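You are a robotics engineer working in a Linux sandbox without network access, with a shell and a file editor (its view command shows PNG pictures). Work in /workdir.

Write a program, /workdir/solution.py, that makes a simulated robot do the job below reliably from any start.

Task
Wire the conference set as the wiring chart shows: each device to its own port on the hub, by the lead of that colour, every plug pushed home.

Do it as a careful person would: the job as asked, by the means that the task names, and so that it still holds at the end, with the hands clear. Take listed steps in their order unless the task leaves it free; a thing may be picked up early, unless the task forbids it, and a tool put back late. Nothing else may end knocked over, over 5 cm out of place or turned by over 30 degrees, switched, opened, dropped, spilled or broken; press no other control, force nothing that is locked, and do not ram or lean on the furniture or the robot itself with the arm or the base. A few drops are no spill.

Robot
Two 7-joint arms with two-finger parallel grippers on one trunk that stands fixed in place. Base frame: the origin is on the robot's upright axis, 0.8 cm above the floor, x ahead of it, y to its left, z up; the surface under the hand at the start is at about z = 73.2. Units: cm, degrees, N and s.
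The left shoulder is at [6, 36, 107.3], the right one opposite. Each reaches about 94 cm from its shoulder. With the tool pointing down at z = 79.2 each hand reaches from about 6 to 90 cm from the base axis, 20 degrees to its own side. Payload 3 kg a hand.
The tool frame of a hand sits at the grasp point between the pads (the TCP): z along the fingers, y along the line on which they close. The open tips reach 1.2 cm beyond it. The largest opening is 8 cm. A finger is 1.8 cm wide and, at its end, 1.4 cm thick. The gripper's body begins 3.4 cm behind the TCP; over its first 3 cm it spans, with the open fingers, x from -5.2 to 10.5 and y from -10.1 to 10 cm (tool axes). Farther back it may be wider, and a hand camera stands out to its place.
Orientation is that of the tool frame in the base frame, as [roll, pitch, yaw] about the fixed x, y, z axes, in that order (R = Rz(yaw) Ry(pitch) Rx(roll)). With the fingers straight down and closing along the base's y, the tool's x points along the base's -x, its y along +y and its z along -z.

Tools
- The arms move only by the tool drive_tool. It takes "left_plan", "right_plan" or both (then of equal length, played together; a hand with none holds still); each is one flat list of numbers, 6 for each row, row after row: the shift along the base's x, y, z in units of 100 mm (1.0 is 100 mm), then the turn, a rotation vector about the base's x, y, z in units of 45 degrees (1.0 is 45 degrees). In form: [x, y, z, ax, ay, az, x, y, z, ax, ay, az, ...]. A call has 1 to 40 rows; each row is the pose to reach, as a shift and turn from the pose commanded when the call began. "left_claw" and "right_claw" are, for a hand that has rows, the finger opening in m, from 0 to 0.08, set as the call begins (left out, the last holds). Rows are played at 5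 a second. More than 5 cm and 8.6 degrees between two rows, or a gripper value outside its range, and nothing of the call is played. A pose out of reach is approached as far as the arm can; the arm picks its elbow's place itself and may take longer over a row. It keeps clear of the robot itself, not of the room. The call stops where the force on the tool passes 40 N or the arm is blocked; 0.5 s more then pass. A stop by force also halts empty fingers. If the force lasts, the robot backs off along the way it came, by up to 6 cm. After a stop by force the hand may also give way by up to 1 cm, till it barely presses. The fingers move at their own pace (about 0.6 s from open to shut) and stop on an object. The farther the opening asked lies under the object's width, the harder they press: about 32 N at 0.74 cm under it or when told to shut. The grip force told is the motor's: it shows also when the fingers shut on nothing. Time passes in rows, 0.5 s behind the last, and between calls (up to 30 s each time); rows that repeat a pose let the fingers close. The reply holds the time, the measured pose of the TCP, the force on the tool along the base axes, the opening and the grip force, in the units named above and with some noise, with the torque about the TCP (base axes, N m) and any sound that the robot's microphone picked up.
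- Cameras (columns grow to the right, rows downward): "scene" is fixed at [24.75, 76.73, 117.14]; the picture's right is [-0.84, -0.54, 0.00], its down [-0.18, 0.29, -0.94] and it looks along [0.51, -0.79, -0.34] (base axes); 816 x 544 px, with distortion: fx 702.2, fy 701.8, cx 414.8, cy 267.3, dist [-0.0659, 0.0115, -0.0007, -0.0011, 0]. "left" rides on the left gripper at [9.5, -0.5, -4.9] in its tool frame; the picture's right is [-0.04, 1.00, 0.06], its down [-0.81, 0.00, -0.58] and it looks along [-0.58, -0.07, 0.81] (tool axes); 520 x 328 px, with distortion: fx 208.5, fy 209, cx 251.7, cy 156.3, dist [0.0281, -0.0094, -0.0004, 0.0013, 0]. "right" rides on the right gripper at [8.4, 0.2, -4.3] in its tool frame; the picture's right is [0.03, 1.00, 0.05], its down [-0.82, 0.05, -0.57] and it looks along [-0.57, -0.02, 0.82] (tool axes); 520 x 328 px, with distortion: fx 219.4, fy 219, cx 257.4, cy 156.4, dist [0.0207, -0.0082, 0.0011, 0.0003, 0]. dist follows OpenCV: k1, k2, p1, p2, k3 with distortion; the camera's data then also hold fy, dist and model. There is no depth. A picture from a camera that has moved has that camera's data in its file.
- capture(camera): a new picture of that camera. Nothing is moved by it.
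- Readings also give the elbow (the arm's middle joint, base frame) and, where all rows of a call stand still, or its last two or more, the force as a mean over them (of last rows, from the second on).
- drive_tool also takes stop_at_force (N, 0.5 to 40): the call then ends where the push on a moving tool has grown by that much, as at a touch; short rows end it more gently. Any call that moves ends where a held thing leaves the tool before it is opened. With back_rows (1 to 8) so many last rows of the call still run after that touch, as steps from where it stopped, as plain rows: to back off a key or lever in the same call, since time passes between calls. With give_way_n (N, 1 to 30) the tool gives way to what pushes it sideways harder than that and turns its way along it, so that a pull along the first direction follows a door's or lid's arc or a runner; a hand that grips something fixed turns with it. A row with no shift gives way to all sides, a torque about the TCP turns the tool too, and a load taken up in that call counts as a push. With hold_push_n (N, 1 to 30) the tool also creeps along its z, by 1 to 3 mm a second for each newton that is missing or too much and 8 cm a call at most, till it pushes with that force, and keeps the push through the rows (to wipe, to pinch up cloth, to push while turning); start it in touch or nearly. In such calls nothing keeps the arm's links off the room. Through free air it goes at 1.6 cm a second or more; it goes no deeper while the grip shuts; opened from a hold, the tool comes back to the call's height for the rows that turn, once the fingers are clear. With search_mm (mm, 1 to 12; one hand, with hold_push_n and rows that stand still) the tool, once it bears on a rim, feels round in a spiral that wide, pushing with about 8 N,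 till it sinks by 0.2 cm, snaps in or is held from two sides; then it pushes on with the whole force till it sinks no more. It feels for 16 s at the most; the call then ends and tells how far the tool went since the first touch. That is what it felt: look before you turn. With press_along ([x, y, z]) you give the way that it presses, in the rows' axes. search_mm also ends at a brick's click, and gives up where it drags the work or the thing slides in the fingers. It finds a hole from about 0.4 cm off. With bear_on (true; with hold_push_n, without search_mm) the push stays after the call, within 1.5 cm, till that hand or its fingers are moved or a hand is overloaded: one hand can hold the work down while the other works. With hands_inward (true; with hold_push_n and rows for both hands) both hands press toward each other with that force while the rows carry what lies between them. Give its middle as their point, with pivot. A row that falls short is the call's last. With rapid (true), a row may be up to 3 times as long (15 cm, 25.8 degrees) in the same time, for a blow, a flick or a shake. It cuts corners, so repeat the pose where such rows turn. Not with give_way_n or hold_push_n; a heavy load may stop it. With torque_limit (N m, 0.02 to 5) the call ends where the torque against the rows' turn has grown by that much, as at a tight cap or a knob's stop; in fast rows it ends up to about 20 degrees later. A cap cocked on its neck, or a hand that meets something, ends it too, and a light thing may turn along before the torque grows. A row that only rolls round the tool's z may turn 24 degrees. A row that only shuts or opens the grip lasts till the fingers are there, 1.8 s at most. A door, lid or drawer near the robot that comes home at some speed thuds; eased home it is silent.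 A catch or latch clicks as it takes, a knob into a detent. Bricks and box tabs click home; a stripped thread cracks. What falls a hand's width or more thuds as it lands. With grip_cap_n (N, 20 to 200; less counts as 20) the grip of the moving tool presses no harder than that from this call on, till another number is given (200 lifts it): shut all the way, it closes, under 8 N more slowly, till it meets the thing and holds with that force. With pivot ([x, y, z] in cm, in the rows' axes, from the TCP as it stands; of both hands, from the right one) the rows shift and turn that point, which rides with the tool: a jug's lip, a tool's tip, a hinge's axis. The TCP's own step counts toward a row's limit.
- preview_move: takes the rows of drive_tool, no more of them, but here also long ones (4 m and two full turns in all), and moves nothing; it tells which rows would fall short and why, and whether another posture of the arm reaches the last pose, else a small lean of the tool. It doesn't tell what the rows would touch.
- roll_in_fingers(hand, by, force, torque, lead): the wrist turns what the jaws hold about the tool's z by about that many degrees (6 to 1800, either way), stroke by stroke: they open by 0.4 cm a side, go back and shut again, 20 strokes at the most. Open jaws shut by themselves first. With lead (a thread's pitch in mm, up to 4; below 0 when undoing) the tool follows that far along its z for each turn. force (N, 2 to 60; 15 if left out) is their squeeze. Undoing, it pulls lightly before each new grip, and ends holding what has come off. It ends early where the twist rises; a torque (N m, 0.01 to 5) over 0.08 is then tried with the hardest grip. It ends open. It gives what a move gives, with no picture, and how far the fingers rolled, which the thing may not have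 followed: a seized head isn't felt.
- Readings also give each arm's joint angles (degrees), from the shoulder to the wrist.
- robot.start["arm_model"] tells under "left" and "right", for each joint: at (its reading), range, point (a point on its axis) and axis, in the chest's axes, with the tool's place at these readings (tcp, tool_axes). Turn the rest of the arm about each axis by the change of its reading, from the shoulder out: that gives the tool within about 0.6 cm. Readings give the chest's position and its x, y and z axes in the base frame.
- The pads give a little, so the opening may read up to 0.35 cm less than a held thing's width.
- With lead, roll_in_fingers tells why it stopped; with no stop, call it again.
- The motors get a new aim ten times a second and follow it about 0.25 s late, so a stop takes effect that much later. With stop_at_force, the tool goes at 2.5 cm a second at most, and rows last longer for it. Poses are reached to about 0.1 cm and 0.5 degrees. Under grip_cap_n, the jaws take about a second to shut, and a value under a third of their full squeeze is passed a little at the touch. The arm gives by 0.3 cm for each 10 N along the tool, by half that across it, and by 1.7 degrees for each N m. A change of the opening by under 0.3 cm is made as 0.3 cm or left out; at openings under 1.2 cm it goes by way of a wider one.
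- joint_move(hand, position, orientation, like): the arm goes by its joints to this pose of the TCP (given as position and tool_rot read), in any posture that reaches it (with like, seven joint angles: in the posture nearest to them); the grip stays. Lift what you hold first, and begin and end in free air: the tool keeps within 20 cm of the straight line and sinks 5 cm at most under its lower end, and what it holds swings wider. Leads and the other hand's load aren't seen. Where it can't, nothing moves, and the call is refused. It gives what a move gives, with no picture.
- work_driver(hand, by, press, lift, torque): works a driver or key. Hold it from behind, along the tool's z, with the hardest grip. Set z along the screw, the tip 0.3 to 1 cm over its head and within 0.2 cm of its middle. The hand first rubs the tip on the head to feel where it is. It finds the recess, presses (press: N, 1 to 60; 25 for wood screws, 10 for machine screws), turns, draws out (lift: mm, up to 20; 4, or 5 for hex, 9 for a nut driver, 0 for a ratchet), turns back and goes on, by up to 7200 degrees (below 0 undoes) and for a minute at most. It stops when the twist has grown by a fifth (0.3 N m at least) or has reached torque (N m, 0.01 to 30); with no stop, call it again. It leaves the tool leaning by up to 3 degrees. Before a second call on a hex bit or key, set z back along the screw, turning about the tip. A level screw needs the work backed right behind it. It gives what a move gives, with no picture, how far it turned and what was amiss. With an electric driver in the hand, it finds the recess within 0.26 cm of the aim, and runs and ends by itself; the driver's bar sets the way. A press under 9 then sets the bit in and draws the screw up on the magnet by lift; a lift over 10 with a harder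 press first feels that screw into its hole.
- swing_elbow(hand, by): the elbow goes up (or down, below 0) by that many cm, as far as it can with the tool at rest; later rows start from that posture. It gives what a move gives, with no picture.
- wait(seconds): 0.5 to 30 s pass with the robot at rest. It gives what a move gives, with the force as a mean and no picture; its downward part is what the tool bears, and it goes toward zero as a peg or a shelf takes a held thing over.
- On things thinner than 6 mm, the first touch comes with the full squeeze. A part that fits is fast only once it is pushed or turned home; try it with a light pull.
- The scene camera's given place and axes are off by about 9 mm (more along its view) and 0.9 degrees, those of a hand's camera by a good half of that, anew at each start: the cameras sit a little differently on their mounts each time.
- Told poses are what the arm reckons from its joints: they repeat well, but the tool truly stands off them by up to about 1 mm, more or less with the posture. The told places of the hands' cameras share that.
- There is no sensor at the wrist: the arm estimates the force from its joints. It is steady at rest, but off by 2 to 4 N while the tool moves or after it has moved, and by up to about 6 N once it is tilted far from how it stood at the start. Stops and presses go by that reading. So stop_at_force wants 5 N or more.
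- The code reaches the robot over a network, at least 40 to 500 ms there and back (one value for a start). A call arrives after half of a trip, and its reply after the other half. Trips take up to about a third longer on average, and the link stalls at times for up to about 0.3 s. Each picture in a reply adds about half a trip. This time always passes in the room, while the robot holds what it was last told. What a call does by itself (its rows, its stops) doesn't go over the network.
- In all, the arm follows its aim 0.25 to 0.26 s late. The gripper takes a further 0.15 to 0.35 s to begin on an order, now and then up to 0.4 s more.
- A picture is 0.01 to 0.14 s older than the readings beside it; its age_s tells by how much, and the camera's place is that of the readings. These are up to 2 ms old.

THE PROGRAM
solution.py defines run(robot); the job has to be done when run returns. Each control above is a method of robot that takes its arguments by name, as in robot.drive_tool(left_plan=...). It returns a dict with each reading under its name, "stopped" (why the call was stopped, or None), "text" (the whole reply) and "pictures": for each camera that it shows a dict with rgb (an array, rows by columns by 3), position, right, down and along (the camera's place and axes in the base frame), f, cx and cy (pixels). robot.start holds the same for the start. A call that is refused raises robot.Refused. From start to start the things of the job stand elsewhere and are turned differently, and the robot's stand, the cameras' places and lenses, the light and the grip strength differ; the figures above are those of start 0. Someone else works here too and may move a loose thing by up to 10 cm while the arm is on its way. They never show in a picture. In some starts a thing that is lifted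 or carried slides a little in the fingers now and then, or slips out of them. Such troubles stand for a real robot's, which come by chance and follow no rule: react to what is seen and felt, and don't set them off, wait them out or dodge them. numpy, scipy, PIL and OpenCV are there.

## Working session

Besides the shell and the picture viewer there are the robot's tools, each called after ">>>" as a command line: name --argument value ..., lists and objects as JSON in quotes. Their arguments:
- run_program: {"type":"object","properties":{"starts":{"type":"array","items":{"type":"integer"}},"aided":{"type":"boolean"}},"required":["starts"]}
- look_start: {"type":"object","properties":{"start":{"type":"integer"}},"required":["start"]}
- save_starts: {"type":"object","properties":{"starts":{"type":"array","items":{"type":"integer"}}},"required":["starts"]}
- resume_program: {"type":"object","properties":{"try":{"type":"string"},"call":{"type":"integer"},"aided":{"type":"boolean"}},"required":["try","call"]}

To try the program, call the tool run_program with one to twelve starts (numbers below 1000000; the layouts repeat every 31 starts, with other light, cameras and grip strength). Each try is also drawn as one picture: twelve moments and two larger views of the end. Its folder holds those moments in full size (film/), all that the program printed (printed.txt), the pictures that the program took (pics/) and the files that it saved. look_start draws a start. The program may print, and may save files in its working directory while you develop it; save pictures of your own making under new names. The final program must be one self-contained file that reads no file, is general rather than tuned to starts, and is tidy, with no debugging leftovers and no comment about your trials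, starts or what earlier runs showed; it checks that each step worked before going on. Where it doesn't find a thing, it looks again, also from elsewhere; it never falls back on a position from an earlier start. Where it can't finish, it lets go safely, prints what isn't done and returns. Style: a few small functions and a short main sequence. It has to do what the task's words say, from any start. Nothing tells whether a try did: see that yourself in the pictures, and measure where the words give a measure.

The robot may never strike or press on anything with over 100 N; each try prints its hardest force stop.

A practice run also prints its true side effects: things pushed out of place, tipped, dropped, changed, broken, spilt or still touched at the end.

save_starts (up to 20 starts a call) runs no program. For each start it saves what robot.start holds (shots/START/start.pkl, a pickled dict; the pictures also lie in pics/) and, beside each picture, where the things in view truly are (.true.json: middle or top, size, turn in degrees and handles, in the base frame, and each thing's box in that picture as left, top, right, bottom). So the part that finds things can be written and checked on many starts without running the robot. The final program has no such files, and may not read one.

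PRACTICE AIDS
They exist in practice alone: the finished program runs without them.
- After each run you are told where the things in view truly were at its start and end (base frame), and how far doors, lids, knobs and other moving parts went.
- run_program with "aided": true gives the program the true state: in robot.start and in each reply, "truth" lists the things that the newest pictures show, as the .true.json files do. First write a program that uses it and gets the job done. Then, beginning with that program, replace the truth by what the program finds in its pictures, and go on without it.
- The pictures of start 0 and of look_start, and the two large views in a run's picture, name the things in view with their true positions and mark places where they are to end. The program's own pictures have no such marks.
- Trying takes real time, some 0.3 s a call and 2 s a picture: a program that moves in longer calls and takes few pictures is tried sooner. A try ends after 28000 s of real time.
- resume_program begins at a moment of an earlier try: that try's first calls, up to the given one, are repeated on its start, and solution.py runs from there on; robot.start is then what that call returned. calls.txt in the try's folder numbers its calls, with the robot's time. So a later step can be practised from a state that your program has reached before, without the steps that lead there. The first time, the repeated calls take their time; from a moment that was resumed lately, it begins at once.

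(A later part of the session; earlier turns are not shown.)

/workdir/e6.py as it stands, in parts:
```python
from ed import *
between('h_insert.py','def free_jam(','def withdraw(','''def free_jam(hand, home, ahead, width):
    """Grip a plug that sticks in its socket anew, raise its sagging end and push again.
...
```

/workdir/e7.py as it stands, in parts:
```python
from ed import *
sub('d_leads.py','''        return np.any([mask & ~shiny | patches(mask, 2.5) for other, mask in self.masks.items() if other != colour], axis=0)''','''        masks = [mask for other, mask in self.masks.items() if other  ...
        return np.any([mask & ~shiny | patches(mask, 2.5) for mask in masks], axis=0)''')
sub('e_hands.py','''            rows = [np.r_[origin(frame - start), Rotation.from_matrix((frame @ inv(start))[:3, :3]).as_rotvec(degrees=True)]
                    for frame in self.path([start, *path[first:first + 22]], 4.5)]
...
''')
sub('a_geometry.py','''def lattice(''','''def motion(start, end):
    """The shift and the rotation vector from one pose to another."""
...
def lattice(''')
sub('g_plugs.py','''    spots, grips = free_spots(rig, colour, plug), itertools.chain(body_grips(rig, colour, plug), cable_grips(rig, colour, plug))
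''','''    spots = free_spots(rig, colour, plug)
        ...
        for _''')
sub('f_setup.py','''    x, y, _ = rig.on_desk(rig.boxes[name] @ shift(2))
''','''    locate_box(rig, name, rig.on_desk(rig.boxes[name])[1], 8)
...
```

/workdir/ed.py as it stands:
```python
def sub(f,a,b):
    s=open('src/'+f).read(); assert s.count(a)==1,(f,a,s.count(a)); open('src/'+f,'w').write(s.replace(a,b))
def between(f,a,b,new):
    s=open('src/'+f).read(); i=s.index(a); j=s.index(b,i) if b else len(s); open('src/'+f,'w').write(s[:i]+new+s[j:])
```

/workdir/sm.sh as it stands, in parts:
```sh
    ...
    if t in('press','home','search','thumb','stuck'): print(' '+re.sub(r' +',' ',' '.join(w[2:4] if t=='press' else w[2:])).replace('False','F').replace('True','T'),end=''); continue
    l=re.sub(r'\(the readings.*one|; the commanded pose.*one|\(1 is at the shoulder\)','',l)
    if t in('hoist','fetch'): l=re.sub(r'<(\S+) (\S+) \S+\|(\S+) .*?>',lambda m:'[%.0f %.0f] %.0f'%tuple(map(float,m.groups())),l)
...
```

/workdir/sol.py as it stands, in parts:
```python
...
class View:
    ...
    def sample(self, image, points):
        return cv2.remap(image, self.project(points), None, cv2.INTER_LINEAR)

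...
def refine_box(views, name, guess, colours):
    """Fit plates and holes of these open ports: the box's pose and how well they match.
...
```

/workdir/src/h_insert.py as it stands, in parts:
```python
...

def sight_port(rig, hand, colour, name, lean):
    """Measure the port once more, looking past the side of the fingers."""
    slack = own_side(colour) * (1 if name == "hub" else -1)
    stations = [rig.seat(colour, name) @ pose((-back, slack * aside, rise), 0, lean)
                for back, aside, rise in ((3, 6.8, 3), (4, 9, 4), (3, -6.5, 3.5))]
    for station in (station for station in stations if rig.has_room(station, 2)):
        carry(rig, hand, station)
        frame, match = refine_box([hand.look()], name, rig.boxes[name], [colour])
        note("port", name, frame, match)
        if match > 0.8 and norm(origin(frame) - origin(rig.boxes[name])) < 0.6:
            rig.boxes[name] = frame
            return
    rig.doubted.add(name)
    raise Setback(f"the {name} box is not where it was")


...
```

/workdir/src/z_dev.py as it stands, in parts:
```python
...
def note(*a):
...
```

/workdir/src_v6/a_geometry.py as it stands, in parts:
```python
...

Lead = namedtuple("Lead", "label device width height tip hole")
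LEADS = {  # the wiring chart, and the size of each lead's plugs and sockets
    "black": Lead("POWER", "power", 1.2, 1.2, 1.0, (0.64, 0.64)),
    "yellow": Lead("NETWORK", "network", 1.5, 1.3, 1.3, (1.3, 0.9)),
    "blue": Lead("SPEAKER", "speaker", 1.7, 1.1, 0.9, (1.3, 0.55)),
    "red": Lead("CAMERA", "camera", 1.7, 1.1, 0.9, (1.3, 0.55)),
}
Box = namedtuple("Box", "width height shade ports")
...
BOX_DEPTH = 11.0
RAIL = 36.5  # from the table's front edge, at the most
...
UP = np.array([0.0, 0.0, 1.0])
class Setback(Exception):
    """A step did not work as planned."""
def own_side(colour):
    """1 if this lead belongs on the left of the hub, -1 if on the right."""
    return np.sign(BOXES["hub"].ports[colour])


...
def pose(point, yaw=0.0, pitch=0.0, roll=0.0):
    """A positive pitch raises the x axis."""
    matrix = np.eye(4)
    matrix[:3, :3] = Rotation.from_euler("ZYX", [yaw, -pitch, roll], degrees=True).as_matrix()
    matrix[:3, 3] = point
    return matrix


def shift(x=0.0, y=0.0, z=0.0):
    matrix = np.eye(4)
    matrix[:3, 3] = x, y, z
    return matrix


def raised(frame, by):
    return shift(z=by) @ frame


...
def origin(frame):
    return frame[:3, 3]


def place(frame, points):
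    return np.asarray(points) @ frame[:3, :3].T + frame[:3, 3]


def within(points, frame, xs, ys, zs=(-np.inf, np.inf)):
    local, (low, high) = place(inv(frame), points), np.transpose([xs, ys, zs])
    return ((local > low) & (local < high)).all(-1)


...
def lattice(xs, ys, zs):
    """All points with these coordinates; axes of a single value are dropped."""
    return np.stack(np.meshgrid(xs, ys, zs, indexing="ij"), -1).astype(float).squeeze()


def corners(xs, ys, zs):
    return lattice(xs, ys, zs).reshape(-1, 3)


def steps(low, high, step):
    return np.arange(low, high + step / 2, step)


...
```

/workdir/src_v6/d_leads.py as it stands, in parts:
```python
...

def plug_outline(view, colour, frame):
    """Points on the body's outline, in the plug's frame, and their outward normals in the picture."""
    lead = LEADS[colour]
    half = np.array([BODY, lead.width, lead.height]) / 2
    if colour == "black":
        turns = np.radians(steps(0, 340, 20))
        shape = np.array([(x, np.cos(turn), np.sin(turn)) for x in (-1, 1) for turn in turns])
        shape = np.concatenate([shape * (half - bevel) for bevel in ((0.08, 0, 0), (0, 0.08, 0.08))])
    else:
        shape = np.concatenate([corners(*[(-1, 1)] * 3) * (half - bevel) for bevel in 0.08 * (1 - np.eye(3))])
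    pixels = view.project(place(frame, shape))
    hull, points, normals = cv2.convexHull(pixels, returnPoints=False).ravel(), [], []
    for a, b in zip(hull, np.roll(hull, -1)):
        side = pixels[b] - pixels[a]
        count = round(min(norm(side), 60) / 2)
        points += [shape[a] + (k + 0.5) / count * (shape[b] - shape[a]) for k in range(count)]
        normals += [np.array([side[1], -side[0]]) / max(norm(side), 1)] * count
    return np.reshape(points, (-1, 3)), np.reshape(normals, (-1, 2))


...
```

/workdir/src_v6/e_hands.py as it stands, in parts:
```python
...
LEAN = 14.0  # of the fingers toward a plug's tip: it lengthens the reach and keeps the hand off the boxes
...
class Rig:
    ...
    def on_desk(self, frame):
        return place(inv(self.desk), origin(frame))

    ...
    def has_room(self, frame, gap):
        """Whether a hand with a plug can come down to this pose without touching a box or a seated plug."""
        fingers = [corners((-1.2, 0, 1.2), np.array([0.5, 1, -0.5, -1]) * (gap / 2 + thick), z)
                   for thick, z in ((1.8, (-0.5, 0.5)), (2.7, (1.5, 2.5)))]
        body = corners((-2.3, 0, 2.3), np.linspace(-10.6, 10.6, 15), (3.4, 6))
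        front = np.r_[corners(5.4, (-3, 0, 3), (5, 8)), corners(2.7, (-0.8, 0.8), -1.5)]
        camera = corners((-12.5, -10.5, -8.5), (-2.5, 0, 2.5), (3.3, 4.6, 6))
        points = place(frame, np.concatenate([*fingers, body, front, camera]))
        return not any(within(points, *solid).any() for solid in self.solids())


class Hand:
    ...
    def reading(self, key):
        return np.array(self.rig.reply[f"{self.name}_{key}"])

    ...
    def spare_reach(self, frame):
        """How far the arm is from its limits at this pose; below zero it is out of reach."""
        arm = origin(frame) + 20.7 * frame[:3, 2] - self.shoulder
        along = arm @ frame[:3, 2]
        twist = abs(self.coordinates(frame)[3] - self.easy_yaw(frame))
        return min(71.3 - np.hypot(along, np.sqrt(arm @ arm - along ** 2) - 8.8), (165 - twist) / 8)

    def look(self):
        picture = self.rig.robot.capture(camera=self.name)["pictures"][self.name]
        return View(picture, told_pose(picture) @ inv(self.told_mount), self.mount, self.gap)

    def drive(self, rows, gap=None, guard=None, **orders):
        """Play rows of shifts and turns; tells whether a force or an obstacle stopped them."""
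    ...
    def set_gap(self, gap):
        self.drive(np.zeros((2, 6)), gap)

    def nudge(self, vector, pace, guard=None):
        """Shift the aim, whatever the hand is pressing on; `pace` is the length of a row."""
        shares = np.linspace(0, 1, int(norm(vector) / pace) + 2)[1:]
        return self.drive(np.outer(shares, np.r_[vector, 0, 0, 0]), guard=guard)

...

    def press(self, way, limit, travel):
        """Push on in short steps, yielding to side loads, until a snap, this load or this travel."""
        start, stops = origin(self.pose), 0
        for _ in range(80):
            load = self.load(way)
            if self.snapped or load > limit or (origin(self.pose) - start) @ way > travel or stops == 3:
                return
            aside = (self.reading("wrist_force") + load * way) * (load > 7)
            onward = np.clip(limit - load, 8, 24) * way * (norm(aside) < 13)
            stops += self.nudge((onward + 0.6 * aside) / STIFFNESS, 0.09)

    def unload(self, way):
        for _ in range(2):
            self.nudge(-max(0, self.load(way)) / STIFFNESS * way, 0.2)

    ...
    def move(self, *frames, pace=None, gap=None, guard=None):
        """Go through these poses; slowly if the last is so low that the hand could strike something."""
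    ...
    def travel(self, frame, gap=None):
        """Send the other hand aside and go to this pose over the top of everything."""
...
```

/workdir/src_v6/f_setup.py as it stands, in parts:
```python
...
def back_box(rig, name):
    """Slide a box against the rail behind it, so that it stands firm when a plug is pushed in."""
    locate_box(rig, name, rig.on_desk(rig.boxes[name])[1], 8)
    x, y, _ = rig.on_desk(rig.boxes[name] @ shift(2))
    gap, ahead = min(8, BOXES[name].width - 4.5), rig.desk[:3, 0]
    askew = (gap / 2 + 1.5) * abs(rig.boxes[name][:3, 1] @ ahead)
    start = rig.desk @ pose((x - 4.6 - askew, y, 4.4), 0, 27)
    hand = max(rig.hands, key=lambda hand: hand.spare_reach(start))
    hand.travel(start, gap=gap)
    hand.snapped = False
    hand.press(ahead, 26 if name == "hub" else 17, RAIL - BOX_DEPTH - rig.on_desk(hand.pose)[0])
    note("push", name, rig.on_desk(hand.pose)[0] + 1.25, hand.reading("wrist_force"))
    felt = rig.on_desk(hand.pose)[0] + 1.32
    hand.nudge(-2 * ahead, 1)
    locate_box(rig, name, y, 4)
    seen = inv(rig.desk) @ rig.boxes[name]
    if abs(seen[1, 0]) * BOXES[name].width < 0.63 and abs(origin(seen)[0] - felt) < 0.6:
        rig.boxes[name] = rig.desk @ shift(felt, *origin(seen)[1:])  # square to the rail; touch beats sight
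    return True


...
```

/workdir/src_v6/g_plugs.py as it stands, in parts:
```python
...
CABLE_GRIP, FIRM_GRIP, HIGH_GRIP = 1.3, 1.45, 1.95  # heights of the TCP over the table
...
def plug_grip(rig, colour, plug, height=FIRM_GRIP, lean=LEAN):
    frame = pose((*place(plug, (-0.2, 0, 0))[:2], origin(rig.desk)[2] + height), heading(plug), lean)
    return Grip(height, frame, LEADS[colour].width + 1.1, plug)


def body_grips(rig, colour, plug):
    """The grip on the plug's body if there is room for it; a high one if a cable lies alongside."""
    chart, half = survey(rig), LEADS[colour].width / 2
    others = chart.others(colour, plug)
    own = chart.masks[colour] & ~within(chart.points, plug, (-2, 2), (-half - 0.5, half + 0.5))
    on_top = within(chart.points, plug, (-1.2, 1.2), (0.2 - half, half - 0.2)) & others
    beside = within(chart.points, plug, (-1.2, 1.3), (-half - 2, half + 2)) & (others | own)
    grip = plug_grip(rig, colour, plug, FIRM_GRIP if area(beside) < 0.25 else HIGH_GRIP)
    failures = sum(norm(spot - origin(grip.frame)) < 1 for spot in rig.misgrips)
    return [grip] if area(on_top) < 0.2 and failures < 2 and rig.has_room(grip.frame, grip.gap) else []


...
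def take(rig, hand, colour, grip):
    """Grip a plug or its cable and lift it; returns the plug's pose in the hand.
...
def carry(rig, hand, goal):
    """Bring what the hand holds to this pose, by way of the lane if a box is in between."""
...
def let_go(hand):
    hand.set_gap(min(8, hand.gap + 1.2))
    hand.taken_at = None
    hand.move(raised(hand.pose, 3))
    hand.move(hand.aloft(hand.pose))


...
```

```bash
cd /workdir && d=$(ls -d runs/0*_start148 | tail -1); sed -E 's/\(the readings.*one//; s/\[\] stopped in row//; s/\(left hand\): the force on the tool//' $d/log.txt
```

```text
 672 #0 A face only
 678 #0 end <0.10 -0.32 0.11|-1.4 13.9 0.4> 33.82 1.54 False
 685 #0 A face only
 692 #0 end <0.09 -0.26 0.02|-1.6 13.8 0.4> 35.39 1.54 False
 698 #0 A face only
 705 #0 end <0.11 -0.25 -0.02|-1.6 13.7 0.3> 37.18 1.59 False
 711 #0 A face only
 717 #0 end <0.10 -0.30 0.12|-1.5 13.6 0.3> 34.13 1.59 False
 724 #0 B plug only
 736 #0 end <0.13 -0.33 0.16|-0.7 13.7 0.4> 32.87 1.08 True
 739 #0 EVENT  1  passed its limit at 127 N  <0.06 -0.32 0.32|-1.1 14.2 0.2>
 742 #0 B plug only
 754 #0 end <-0.13 -0.32 -0.49|-1.3 13.1 0.4> 27.69 1.11 False
 761 #0 B plug only
 771 #0 end <0.13 -0.27 0.05|-1.3 12.9 0.4> 23.38 1.08 False
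 778 #0 B plug only
 791 #0 end <0.13 -0.29 0.27|-1.3 12.9 0.4> 29.47 1.05 False
 798 #0 C both
 804 #0 end <0.15 -0.28 0.28|-2.2 12.7 0.6> 35.78 1.05 False
 811 #0 C both
 818 #0 end <0.14 -0.27 0.29|-2.0 12.6 0.2> 36.57 1.05 False
 824 #0 C both
 830 #0 end <0.13 -0.27 0.25|-1.9 13.0 0.2> 35.35 1.08 False
 836 #0 C both
 843 #0 end <0.14 -0.24 0.29|-1.9 12.7 0.3> 34.71 1.05 False
```

```bash
cd /workdir && python3 - <<'E'
from ed import *
sub('a_geometry.py','''Lead = namedtuple("Lead", "label device width height tip hole")
LEADS = {  # the wiring chart, and the size of each lead's plugs and sockets
    "black": Lead("POWER", "power", 1.2, 1.2, 1.0, (0.64, 0.64)),
    "yellow": Lead("NETWORK", "network", 1.5, 1.3, 1.3, (1.3, 0.9)),
    "blue": Lead("SPEAKER", "speaker", 1.7, 1.1, 0.9, (1.3, 0.55)),
    "red": Lead("CAMERA", "camera", 1.7, 1.1, 0.9, (1.3, 0.55)),
''','''Lead = namedtuple("Lead", "label device width height tip hole hue")
LEADS = {  # the wiring chart, the size of each lead's plugs and sockets, and its hue as log(R/G), log(G/B)
    "black": Lead("POWER", "power", 1.2, 1.2, 1.0, (0.64, 0.64), (0.1, 0.1)),
    "yellow": Lead("NETWORK", "network", 1.5, 1.3, 1.3, (1.3, 0.9), (0.3, 1.6)),
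    "blue": Lead("SPEAKER", "speaker", 1.7, 1.1, 0.9, (1.3, 0.55), (-0.4, -0.6)),
    "red": Lead("CAMERA", "camera", 1.7, 1.1, 0.9, (1.3, 0.55), (1.3, 0.4)),
''')
sub('d_leads.py','''def plug_outline(''','''def shown_colour(view, plug):
    """The colour that the picture shows where this plug's sleeve should be."""
    sleeve = place(plug, lattice(steps(-2.2, -1.4, 0.1), steps(-0.2, 0.2, 0.1), 0.1))
    hue = -np.diff(np.log(np.median(view.sample(view.rgb, sleeve), axis=(0, 1)) + 4))
    return min(LEADS, key=lambda colour: norm(hue - LEADS[colour].hue))


def plug_outline(''')
sub('e_hands.py','corners(2.7, (-0.8, 0.8), -1.5)','corners(3, (-0.8, 0.8), -1.5)')
sub('e_hands.py','''    def press(self, way, limit, travel):
        """Push on in short steps, yielding to side loads, until a snap, this load or this travel."""
        start, stops = origin(self.pose), 0
        for _ in range(80):
            load = self.load(way)
            if self.snapped or load > limit or (origin(self.pose) - start) @ way > travel or stops == 3:
                return
''','''    def short_of(self, point, way):
        return (point - origin(self.pose)) @ way

    def press(self, way, limit, end):
        """Push on in short steps, yielding to side loads, until a snap, this load or this end point."""
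        stops = 0
        for _ in range(80):
            load = self.load(way)
            if self.snapped or load > limit or self.short_of(end, way) < 0 or stops == 3:
                return
''')
sub('f_setup.py','hand.press(ahead, 26 if name == "hub" else 17, RAIL - BOX_DEPTH - rig.on_desk(hand.pose)[0])','hand.press(ahead, 26 if name == "hub" else 17, place(rig.desk, (RAIL - BOX_DEPTH, 0, 0)))')
sub('g_plugs.py','place(plug, (-0.2, 0, 0))','place(plug, (-0.55, 0, 0))')
sub('g_plugs.py','within(chart.points, plug, (-1.2, 1.3), (-half - 2, half + 2))','within(chart.points, plug, (-1.5, 1.1), (-half - 2, half + 2))')
between('h_insert.py','def sight_port',None,'''SLIDE = 0.45  # how far the fingers may slide along a plug: they must not come to bear on the socket's plate


def sight_port(rig, hand, colour, name, held, lean):
    """Check what the hand holds and measure the port once more, looking past the side of the fingers."""
    slack = own_side(colour) * (1 if name == "hub" else -1)
    stations = [rig.seat(colour, name) @ pose((-back, slack * aside, rise), 0, lean)
                for back, aside, rise in ((3.2, 6.8, 3.1), (4, 9, 4), (3.2, -6.5, 3.6))]
    for station in (station for station in stations if rig.has_room(station, 2)):
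        carry(rig, hand, station)
        view = hand.look()
        if shown_colour(view, view.hand @ held) != colour:
            raise Setback(f"the {colour} plug is not in the hand")
        frame, match = refine_box([view], name, rig.boxes[name], [colour])
        note("port", name, frame, match)
        note("held", colour, view.hand @ held)
        if match > 0.8 and norm(origin(frame) - origin(rig.boxes[name])) < 0.6:
            rig.boxes[name] = frame
            return
    rig.doubted.add(name)
    raise Setback(f"the {name} box is not where it was")


def push_home(hand, home, ahead, tip):
    """Feel for the socket and push until the plug snaps in; `home` is where the TCP will then be."""
    hand.snapped = False
    hand.press(ahead, 18, home + SLIDE * ahead)
    note("press", hand.short_of(home, ahead), hand.reading("wrist_force"), hand.snapped)
    if not hand.snapped and hand.short_of(home, ahead) > tip - 0.3:
        hand.drive(np.zeros((5, 6)), hold_push_n=22, search_mm=4, press_along=ahead.tolist())
        note("search", origin(hand.pose) - home, hand.snapped)
    if hand.short_of(home, ahead) < tip - 0.3:
        hand.press(ahead, 31, home + SLIDE * ahead)
    note("home", origin(hand.pose) - home, hand.load(ahead), hand.snapped)
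    hand.unload(ahead)
    return hand.snapped


def free_jam(hand, home, ahead, width):
    """Grip a plug that sticks in its socket anew, raise its sagging end and push again.

    The box goes back to the rail first. One of the pushes is on the plug's back, where the fingers cannot slide.
    """
    hand.press(ahead, 14, home + SLIDE * ahead)
    hand.unload(ahead)
    across = np.cross(UP, ahead)
    home = home - hand.short_of(home, across) * across
    for back, gap, rise in ((0.6, 0, 0.15), (0.5, 0, 0.45), (3.55, 0.7, 0), (0.4, 0, 0.6)):
        if hand.snapped:
            break
        hand.set_gap(width + 0.8)
        hand.nudge(home - back * ahead - 0.15 * UP - origin(hand.pose), 0.4, guard=10)
        hand.set_gap(gap)
        if hand.gap < 0.55:
            raise Setback("a plug fell out of its socket")
        hand.nudge(rise * UP, 0.1, guard=10)
        hand.press(ahead, 31, home + (-1.1 if gap else SLIDE) * ahead)
        note("thumb", back, origin(hand.pose) - home, hand.reading("wrist_force"), hand.gap, hand.snapped)
        hand.unload(ahead)
        if gap:
            hand.nudge(-0.4 * ahead, 0.3)
    return hand.snapped


def withdraw(hand, ahead, tip, force):
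    """Take the plug back from its port; False if it sticks against this force or drags the box along."""
    if hand.nudge(-(tip + 0.7) * ahead, 0.15, guard=force) or hand.nudge(-0.7 * UP, 0.1, guard=6):
        return False
    hand.move(raised(hand.pose, 2.5) @ shift(-1.5))
    return True


def plug_in(rig, hand, colour, name, plug):
    lead, spare = LEADS[colour], hand.spare_reach(rig.seat(colour, name) @ pose((0, 0, 1), 0, LEAN))
    lean = LEAN + np.clip(4 * (2 - spare), 0, 10)
    held = take(rig, hand, colour, plug_grip(rig, colour, plug, FIRM_GRIP + (lean - LEAN) / 100, lean))
    sight_port(rig, hand, colour, name, held, lean + 2)
    seat = rig.seat(colour, name)
    home, ahead = origin(seat @ inv(held)), seat[:3, 0]
    hand.move(raised(seat @ shift(-3) @ inv(held), 2), seat @ shift(-lead.tip - 1.2) @ inv(held))
    hand.move(seat @ shift(-lead.tip - 0.3) @ inv(held), pace=0.3)
    if not push_home(hand, home, ahead, lead.tip):
        if withdraw(hand, ahead, lead.tip, 10):
            rig.doubted.add(name)
            raise Setback(f"the {colour} plug missed its socket in the {name} box")
        rig.plugged[colour, name] = False
        if not free_jam(hand, home, ahead, lead.width) and withdraw(hand, ahead, lead.tip, 30):
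            del rig.plugged[colour, name]
            raise Setback(f"the {colour} plug jammed in the {name} box")
    rig.plugged[colour, name] = hand.snapped
    let_go(hand)
''')
E
./build.sh; grep -v "^ST\|^MOUNT" x9b.py | cut -c1-200 | head -50; wc -c x9.py x9b.py x10.py; cut -c1-200 x10.py | head -40
```

```text
import os
def run(robot):
    global EARLY
    rig=Rig(robot); f=open('j.txt','w')
    share=int(__import__('re').search(r'start(\d+)',os.getcwd()).group(1))//31
    EARLY=[0,.35][share]
    def twist(c):
        h=rig.hands[c[1]=='right']; a=pose(c[2][:3],c[2][3]); return abs(h.coordinates(a)[3]-h.easy_yaw(a))
    C=[]
    for c in CASES:
        if abs(c[2][3]-c[3][3])>60 and twist(c)>125 and not any(norm(np.r_[c[2][:2],c[3][:2]]-np.r_[o[2][:2],o[3][:2]])<9 and abs(c[2][3]-o[2][3])<12 for o in C): C.append(c)
    for name,h,a,b,d,short in C:
        hand=rig.hands[h=='right']; rig.desk=pose((*d[:2],75),d[3])
        a,b=[pose((*q[:2],76.5),q[3],14) for q in (a,b)]
        R=[x for x in hoist_route(rig,hand,a,b)]
        print('CASE',name,h,short,file=f)
        try:
            hand.travel(rig.desk@pose((10,11*hand.side,22),0,-10),gap=3)
            hand.travel(R[0]); print(' tw %.0f sp %.1f'%(abs(hand.coordinates(a)[3]-hand.easy_yaw(a)),min(map(hand.spare_reach,R))),file=f)
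            hand.drive(np.zeros((15,6)))
            for k in range(-21,len(R),22):
                hand.move(*R[max(0,k):k+22],pace=2); print('  ',hand.coordinates(hand.pose).round(),hand.reading('joint angles').round(),(hand.reading('elbow')-hand.shoulder).round(),file=f)
        except Setback as e: print('  SHORT',e,file=f)
    f.close()
24941 x9.py
 1336 x9b.py
  827 x10.py
27104 total
# injected pitch errors at insertions
_take=take; _pi=plug_in; INJ={'on':False,'rng':np.random.default_rng(int(__import__('re').search(r'start(\d+)',__import__('os').getcwd()).group(1))),'done':set()}
_cl=close_look
def close_look(rig,hand,colour,grip):
    g=_cl(rig,hand,colour,grip)
    if not INJ['on']: return g
    e=INJ['rng'].choice([-8,-9,-10]); p=angles(g.plug)[1]+e+1.5
    note('INJECT',e)
    return plug_grip(rig,colour,lying(rig.desk,colour,g.plug,p,0),g.height,angles(g.frame)[1]+e)
def plug_in(rig,hand,colour,name,plug):
    INJ['on']=(colour,name) not in INJ['done']; INJ['done'].add((colour,name))
    try: _pi(rig,hand,colour,name,plug)
    finally: INJ['on']=False
for _c in ('blue','red'): pass
_w=wire
def wire(rig,colour):
    if colour in('black',): _w(rig,colour)
def report(rig): print(rig.plugged)
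```

```bash
cd /workdir; ls; ls src; cat build.sh; wc -l src/*; ls runs | tail -5
```

```text
__pycache__
base.py
build.sh
c1.py
c10.py
c11.py
c12.py
c13.py
c14.py
c15.py
c16.py
c2.py
c3.py
c4.py
c5.py
c6.py
c7.py
c8.py
c9.py
chk.py
desks.py
e1.py
e2.py
e3.py
e4.py
e5.py
e6.py
e7.py
ed.py
endm.py
ends.py
ex1.py
ex2.py
ex3.py
ex4.py
ex5.py
ins.sh
k1.py
k2.py
k3.py
k4.py
k5.py
k6.py
k7.py
k8.py
k9.py
lay.py
lay2.py
lg.sh
mkres.py
mont.py
pics
pv.py
runs
rv.py
shots
sm.sh
sol.py
sol_old.py
solution.py
src
src_v1
src_v2
src_v3
src_v4
src_v5
src_v6
start0
t1.py
t2.py
t3.py
t4.py
t5.py
t6.py
t7.py
t8.py
t9.py
tmp
tr.sh
truth.py
vis.py
x1.py
x10.py
x11.py
x12.py
x2.py
x3.py
x4.py
x5.py
x6.py
x7.py
x8.py
x9.py
x9b.py
a_geometry.py
b_camera.py
c_ports.py
d_leads.py
e_hands.py
f_setup.py
g_plugs.py
h_insert.py
i_main.py
z_dev.py
#!/bin/bash
cd /workdir; cat src/[a-m]_*.py > sol.py
if [ "$1" = final ]; then grep -v '^ *note(' sol.py > solution.py; else cat sol.py src/z_dev.py $1 > solution.py; fi
python3 -m py_compile solution.py
  126 src/a_geometry.py
  120 src/b_camera.py
  102 src/c_ports.py
  200 src/d_leads.py
  187 src/e_hands.py
  110 src/f_setup.py
  247 src/g_plugs.py
   95 src/h_insert.py
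  150 src/i_main.py
   69 src/z_dev.py
 1406 total
050_start150
051_start153
052_start148
053_start148
054_start148
```

```bash
cd /workdir; cat src/a_geometry.py src/b_camera.py src/c_ports.py
```

```text
"""Wire the conference set: each device to its port on the hub, by the lead of that colour.

Units are cm, degrees and N. A pose is a 4 x 4 matrix in the base frame, with x ahead and z up:
  hand  at the TCP, x pointing away from its camera, the fingers along -z
  plug  in the middle of its body, x toward its metal tip
  box   at the foot of its front face, x into the box
  desk  on the table's front edge, x toward the boxes
"""
import itertools
from collections import namedtuple
from contextlib import suppress

import cv2
import numpy as np
from numpy.linalg import inv, norm
from scipy.optimize import least_squares
from scipy.spatial.transform import Rotation

# ---------------------------------------------------------------- the set

Lead = namedtuple("Lead", "label device width height tip hole hue")
LEADS = {  # the wiring chart, the size of each lead's plugs and sockets, and its hue as log(R/G), log(G/B)
    "black": Lead("POWER", "power", 1.2, 1.2, 1.0, (0.64, 0.64), (0.1, 0.1)),
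    "yellow": Lead("NETWORK", "network", 1.5, 1.3, 1.3, (1.3, 0.9), (0.3, 1.6)),
    "blue": Lead("SPEAKER", "speaker", 1.7, 1.1, 0.9, (1.3, 0.55), (-0.4, -0.6)),
    "red": Lead("CAMERA", "camera", 1.7, 1.1, 0.9, (1.3, 0.55), (1.3, 0.4)),
}
Box = namedtuple("Box", "width height shade ports")
BOXES = {  # shade: brightness of the case against a socket's plate; ports: offset to the left
    "hub": Box(23, 6.6, 0.3, {"black": 8.1, "yellow": 2.7, "blue": -2.7, "red": -8.1}),
    "network": Box(10, 6.2, 0.7, {"yellow": 0}),
    "power": Box(9, 6.2, 1.15, {"black": 0}),
    "speaker": Box(12, 6.0, 0.45, {"blue": 0}),
    "camera": Box(9, 6.0, 0.3, {"red": 0}),
}
BOX_DEPTH = 11.0
RAIL = 36.5  # from the table's front edge, at the most
PORT_HEIGHT = 3.4
PLATE = (2.55, 1.95)
BODY = 3.0  # length of a plug's body
SPAN = 35.0  # between the plugs of a lead that is being dragged

SIDES = {"left": 1, "right": -1}
UP = np.array([0.0, 0.0, 1.0])


class Setback(Exception):
    """A step did not work as planned."""


def own_side(colour):
    """1 if this lead belongs on the left of the hub, -1 if on the right."""
    return np.sign(BOXES["hub"].ports[colour])


# ---------------------------------------------------------------- geometry

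def pose(point, yaw=0.0, pitch=0.0, roll=0.0):
    """A positive pitch raises the x axis."""
    matrix = np.eye(4)
    matrix[:3, :3] = Rotation.from_euler("ZYX", [yaw, -pitch, roll], degrees=True).as_matrix()
    matrix[:3, 3] = point
    return matrix


def shift(x=0.0, y=0.0, z=0.0):
    matrix = np.eye(4)
    matrix[:3, 3] = x, y, z
    return matrix


def raised(frame, by):
    return shift(z=by) @ frame


def pitched(frame, by):
    return frame @ pose((0, 0, 0), 0, by)


def origin(frame):
    return frame[:3, 3]


def place(frame, points):
    return np.asarray(points) @ frame[:3, :3].T + frame[:3, 3]


def within(points, frame, xs, ys, zs=(-np.inf, np.inf)):
    local, (low, high) = place(inv(frame), points), np.transpose([xs, ys, zs])
    return ((local > low) & (local < high)).all(-1)


def bearing(vector):
    return np.degrees(np.arctan2(vector[1], vector[0]))


def heading(frame):
    return bearing(frame[:3, 0])


def angles(frame):
    return Rotation.from_matrix(frame[:3, :3]).as_euler("ZYX", degrees=True) * (1, -1, 1)


def motion(start, end):
    """The shift and the rotation vector from one pose to another."""
    return np.r_[origin(end - start), Rotation.from_matrix(end[:3, :3] @ start[:3, :3].T).as_rotvec(degrees=True)]


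def lattice(xs, ys, zs):
    """All points with these coordinates; axes of a single value are dropped."""
    return np.stack(np.meshgrid(xs, ys, zs, indexing="ij"), -1).astype(float).squeeze()


def corners(xs, ys, zs):
    return lattice(xs, ys, zs).reshape(-1, 3)


def steps(low, high, step):
    return np.arange(low, high + step / 2, step)


def disc(radius):
    return cv2.getStructuringElement(cv2.MORPH_ELLIPSE, (2 * round(radius) + 1,) * 2)


# ---------------------------------------------------------------- cameras

def told_pose(picture):
    matrix = shift(*picture["position"])
    axes = np.column_stack([picture["right"], picture["down"], picture["along"]])
    matrix[:3, :3] = Rotation.from_matrix(axes).as_matrix()
    return matrix


class View:
    """An undistorted picture of a hand camera; `seen` marks what the fingers leave free."""

    def __init__(self, picture, hand, mount, gap):
        self.picture, self.hand, self.gap = picture, hand, gap
        self.camera = hand @ mount
        self.lens = np.array([[picture["f"], 0, picture["cx"]],
                              [0, picture.get("fy", picture["f"]), picture["cy"]], [0, 0, 1]])
        self.projection = self.lens @ inv(self.camera)[:3]
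        rgb = np.asarray(picture["rgb"], np.uint8)
        maps = cv2.initUndistortRectifyMap(self.lens, np.array(picture.get("dist", [0.0] * 5)), None,
                                           self.lens, rgb.shape[1::-1], cv2.CV_32FC1)
        self.rgb = cv2.remap(rgb, *maps, cv2.INTER_CUBIC, borderMode=cv2.BORDER_REPLICATE).astype(np.float32)
        self.grey = self.rgb.mean(2)
        self.seen = cv2.remap(np.ones_like(self.grey), *maps, cv2.INTER_NEAREST)
        for side in (1, -1):
            for part in (corners((-1, 1), (-0.05, 1.5), (-1.05, 0.7)),
                         np.r_[corners((-1, 1), (0.7, 1.5), 0.4), corners((-1.2, 1.2), (0.9, 3), (2.2, 4))]):
                self.cover(self.seen, place(hand, (part + (0, gap / 2, 0)) * (1, side, 1)))
        self.cover(self.seen, place(hand, corners((-2, 2), (-10, 10), (3.3, 6))))

    def project(self, points):
        image = place(self.projection, points)
        return (image[..., :2] / np.maximum(image[..., 2:], 0.5)).astype(np.float32)

    def sample(self, image, points):
        return cv2.remap(image, self.project(points), None, cv2.INTER_LINEAR)

    def cover(self, mask, points):
        """Clear the mask where the convex body with these corners shows."""
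        cv2.fillConvexPoly(mask, cv2.convexHull(self.project(points).round().astype(np.int32)), 0)


def matched_rays(views):
    """Features seen in two views each: both views' numbers and both rays in camera axes."""
    sift, found, pairs = cv2.SIFT_create(contrastThreshold=0.02, enable_precise_upscale=True), [], []
    for view in views:
        mask = cv2.erode(view.seen, disc(5)).astype(np.uint8)
        points, looks = sift.detectAndCompute(view.grey.astype(np.uint8), mask)
        rays = np.array([(*point.pt, 1) for point in points]).reshape(-1, 3) @ inv(view.lens).T
        found.append((rays / norm(rays, axis=1, keepdims=True), looks))
    for i, j in itertools.combinations([k for k in range(len(views)) if len(found[k][0]) > 1], 2):
        for best, second in cv2.BFMatcher().knnMatch(found[i][1], found[j][1], 2):
            if best.distance < 0.75 * second.distance:
                pairs.append((i, j, found[i][0][best.queryIdx], found[j][0][best.trainIdx]))
    if len(pairs) < 50:
        raise Setback("too little is in view to calibrate a camera")
    return map(np.array, zip(*pairs))


def steepest_rise(positions, profile):
    slope = np.gradient(profile)
    near = abs(positions - positions[slope.argmax()]) < 0.12
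    return np.average(positions, weights=near * np.maximum(slope - 0.4 * slope.max(), 1e-9))


def pad_corners(views):
    """The pads' outer lower corners in the hand frame, and the pixels at which they show."""
    def brightness(points):
        pixels = view.project(place(view.hand, points))
        return cv2.remap(still, pixels, None, cv2.INTER_LINEAR, borderMode=cv2.BORDER_REPLICATE)

    view, still = views[0], np.sort([view.grey for view in views], axis=0)[-3:].mean(0)
    span, points, found = steps(-0.25, 0.25, 0.01), [], []
    pattern = np.pad(np.zeros((14, 18), np.float32), ((0, 7), (7, 0)), constant_values=1)
    for side in (1, -1):
        corner = np.array([-0.9, side * (view.gap / 2 + 0.92), -0.94])
        around = corner + lattice(0, side * steps(-1.7, 1.35, 0.05), steps(-0.95, 1.5, 0.05))
        patch = np.log((brightness(around) + 5) / np.median(still))
        match = cv2.matchTemplate(np.minimum(patch, -0.4), pattern, cv2.TM_CCOEFF)
        rough = around[14:, 7:][np.unravel_index(match.argmax(), match.shape)]
        out = steepest_rise(span, brightness(rough + lattice(0, side * span, steps(0.4, 1.0, 0.05))).mean(1))
        low = steepest_rise(span, brightness(rough + lattice(0, side * steps(-0.65, -0.25, 0.05), -span)).mean(0))
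        points.append(corner)
        found.append(rough + (0, side * out, -low))
    return np.array(points), view.project(place(view.hand, found))


def fit_mount(views):
    """The camera's true pose on its hand, from features of the room and, if they agree, the finger pads."""
    first, second, rays_a, rays_b = matched_rays(views)
    hands = np.array([view.hand for view in views])
    told = inv(views[0].hand) @ views[0].camera

    def mount(x):
        return told @ pose(x[:3], *x[3:])

    def ray_misses(x):
        cameras = hands @ mount(x)
        a = np.einsum("nij,nj->ni", cameras[first, :3, :3], rays_a)
        b = np.einsum("nij,nj->ni", cameras[second, :3, :3], rays_b)
        base = cameras[second, :3, 3] - cameras[first, :3, 3]
        scale = np.hypot(norm(np.cross(base, a), axis=1), norm(np.cross(base, b), axis=1))
        return views[0].lens[0, 0] * (np.cross(base, a) * b).sum(1) / (scale + 1e-9)

    def pad_misses(x):
        image = place(views[0].lens @ inv(mount(x))[:3], pads)
        miss = image[:, :2] / image[:, 2:] - pixels
        return np.r_[8 * miss.mean(0), 2 * (miss[0] - miss[1])]

    def settle(x, more_misses):
        for tolerance in (8, 5, 3, 2, 1.5, 1, 0.6, 0.6, 0.6):
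            weight = 1 / (1 + (ray_misses(x) / tolerance) ** 2)
            x = least_squares(lambda x: np.r_[weight * ray_misses(x), more_misses(x), x], x).x
        return x, weight.sum()

    rough, support = settle(np.zeros(6), lambda x: ())
    pads, pixels = pad_corners([View(view.picture, view.hand, mount(rough), view.gap) for view in views])
    fine, kept = settle(rough, pad_misses)
    note("mount", rough, fine, support, kept)
    return mount(fine if kept > 0.9 * support else rough)
# ---------------------------------------------------------------- finding boxes and their ports

def socket_layers(colour, y, z, blur):
    """How far plate and hole cover the points (y, z) round a socket's middle."""
    def rounded(size, radius):
        dy, dz = abs(y) - size[0] / 2 + radius, abs(z) - size[1] / 2 + radius
        outside = np.hypot(np.maximum(dy, 0), np.maximum(dz, 0)) + np.minimum(np.maximum(dy, dz), 0) - radius
        return 0.5 - 0.5 * np.tanh(outside / blur)
    return rounded(PLATE, 0.2), rounded(LEADS[colour].hole, 0.32 if colour == "black" else 0.02)


def label_layer(text, y, z):
    """How far the lettering covers the points (y, z) round a label's middle."""
    canvas = np.zeros((60, 200), np.uint8)
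    cv2.putText(canvas, text, (15, 40), cv2.FONT_HERSHEY_SIMPLEX, 1, 255, 3)
    left, top, width, height = cv2.boundingRect(canvas)
    columns = left + width * (0.5 - y / 4.42) - 0.5
    rows = top + height * (0.5 - z * len(text) / 4.4) - 0.5
    canvas = cv2.GaussianBlur(canvas.astype(np.float32) / 255, (0, 0), 2)
    return cv2.remap(canvas, columns.astype(np.float32), rows.astype(np.float32), cv2.INTER_LINEAR)


def face_pattern(name, y, z):
    box = BOXES[name]
    pattern = np.full(y.shape, box.shade)
    for colour, offset in box.ports.items():
        plate, hole = socket_layers(colour, y - offset, z - PORT_HEIGHT, 0.08)
        ink = 0.4 if box.shade > 1 else 1.15
        pattern += (1 - box.shade) * plate - 0.72 * hole
        pattern += (ink - box.shade) * label_layer(LEADS[colour].label, y - offset, z - 5.1)
    return pattern.astype(np.float32)


def fine_detail(image, seen):
    """The logarithm of the image without its shading; zero where it is not seen."""
    image = np.log(image + 6) * seen
    shading = cv2.blur(image, (15, 15)) / (cv2.blur(seen, (15, 15)) + 1e-4)
    return cv2.GaussianBlur((image - shading) * seen, (0, 0), 0.8)


def search_box(views, name, guess, ahead, aside, rise, turn):
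    """Search round a guess for the box's lettered front: its pose and how well it matches."""
    cell, half = 0.125, max(BOXES[name].ports.values()) + 2.8
    face = lattice(0, steps(-half, half, cell), steps(1.9, 5.7, cell))
    pattern = 100 * face_pattern(name, face[..., 1], face[..., 2])
    pattern = fine_detail(pattern, np.ones_like(pattern))
    strip = lattice(0, steps(aside[0] - half, aside[1] + half, cell), steps(1.9 - rise, 5.7 + rise, cell))
    best = guess, -1.0
    for x, yaw in itertools.product(steps(*ahead, 0.7), steps(-turn, turn, 4 if name == "hub" else 8)):
        frame = guess @ pose((x, np.mean(aside), 0), yaw) @ shift(y=-np.mean(aside))
        points, scores = place(frame, strip), []
        for view in views:
            seen = (view.sample(view.seen, points) > 0.99).astype(np.float32)
            detail = fine_detail(view.sample(view.grey, points), seen)
            energy = cv2.matchTemplate(detail ** 2 + 1e-3, np.ones_like(pattern), cv2.TM_CCORR)
            scores.append(cv2.matchTemplate(detail, pattern, cv2.TM_CCORR) / np.sqrt(energy) / norm(pattern))
        score = np.mean(scores, axis=0)
        if score.max() > best[1]:
            i, j = np.unravel_index(score.argmax(), score.shape)
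            best = frame @ shift(0, aside[0] + i * cell, j * cell - rise), score.max()
    return best


def refine_box(views, name, guess, colours):
    """Fit plates and holes of these open ports: the box's pose and how well they match.

    A single view only shifts the front within its plane.
    """
    def moved(x):
        return guess @ (pose(x[:3], 10 * x[3]) if len(views) > 1 else shift(0, x[1], x[2]))

    patch = lattice(0, steps(-1.65, 1.65, 0.05), steps(-1.3, 1.3, 0.05))
    y, z = patch[..., 1], patch[..., 2]
    ports = {colour: patch + (0, BOXES[name].ports[colour], PORT_HEIGHT) for colour in colours}

    def sightings(frame, blur):
        for view, (colour, points) in itertools.product(views, ports.items()):
            seen = view.sample(cv2.erode(view.seen, disc(3)), place(frame, points)) > 0.99
            plate, hole = socket_layers(colour, y, z, blur)
            if seen.mean() > 0.6 and seen[hole > 0.5].mean() > 0.9:
                shading = np.linalg.qr(np.stack([y ** 0, y, z], -1)[seen])[0]
                model = np.linalg.qr(np.stack([y ** 0, y, z, plate, hole], -1)[seen])[0]
                yield view, points, seen, shading, model

    def unexplained(frame, view, points, seen, shading, model):
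        grey = view.sample(view.grey, place(frame, points))[seen]
        return (grey - model @ (grey @ model)) / (np.std(grey - shading @ (grey @ shading)) + 0.1)

    def misfit(x):
        return np.concatenate([unexplained(moved(x), *sighting) for sighting in found] + [x])

    def slopes(x):
        return np.array([misfit(x + step) - misfit(x - step) for step in 0.02 * np.eye(4)]).T / 0.04

    x = np.zeros(4)
    for blur in (0.2, 0.08):
        found = list(sightings(moved(x), blur))
        if len({id(sighting[0]) for sighting in found}) < len(views):
            return guess, 0.0
        x = least_squares(misfit, x, slopes, loss="soft_l1", f_scale=0.4, xtol=1e-3, max_nfev=25).x
    return moved(x), np.median([1 - np.mean(unexplained(moved(x), *sighting) ** 2) for sighting in found])
```

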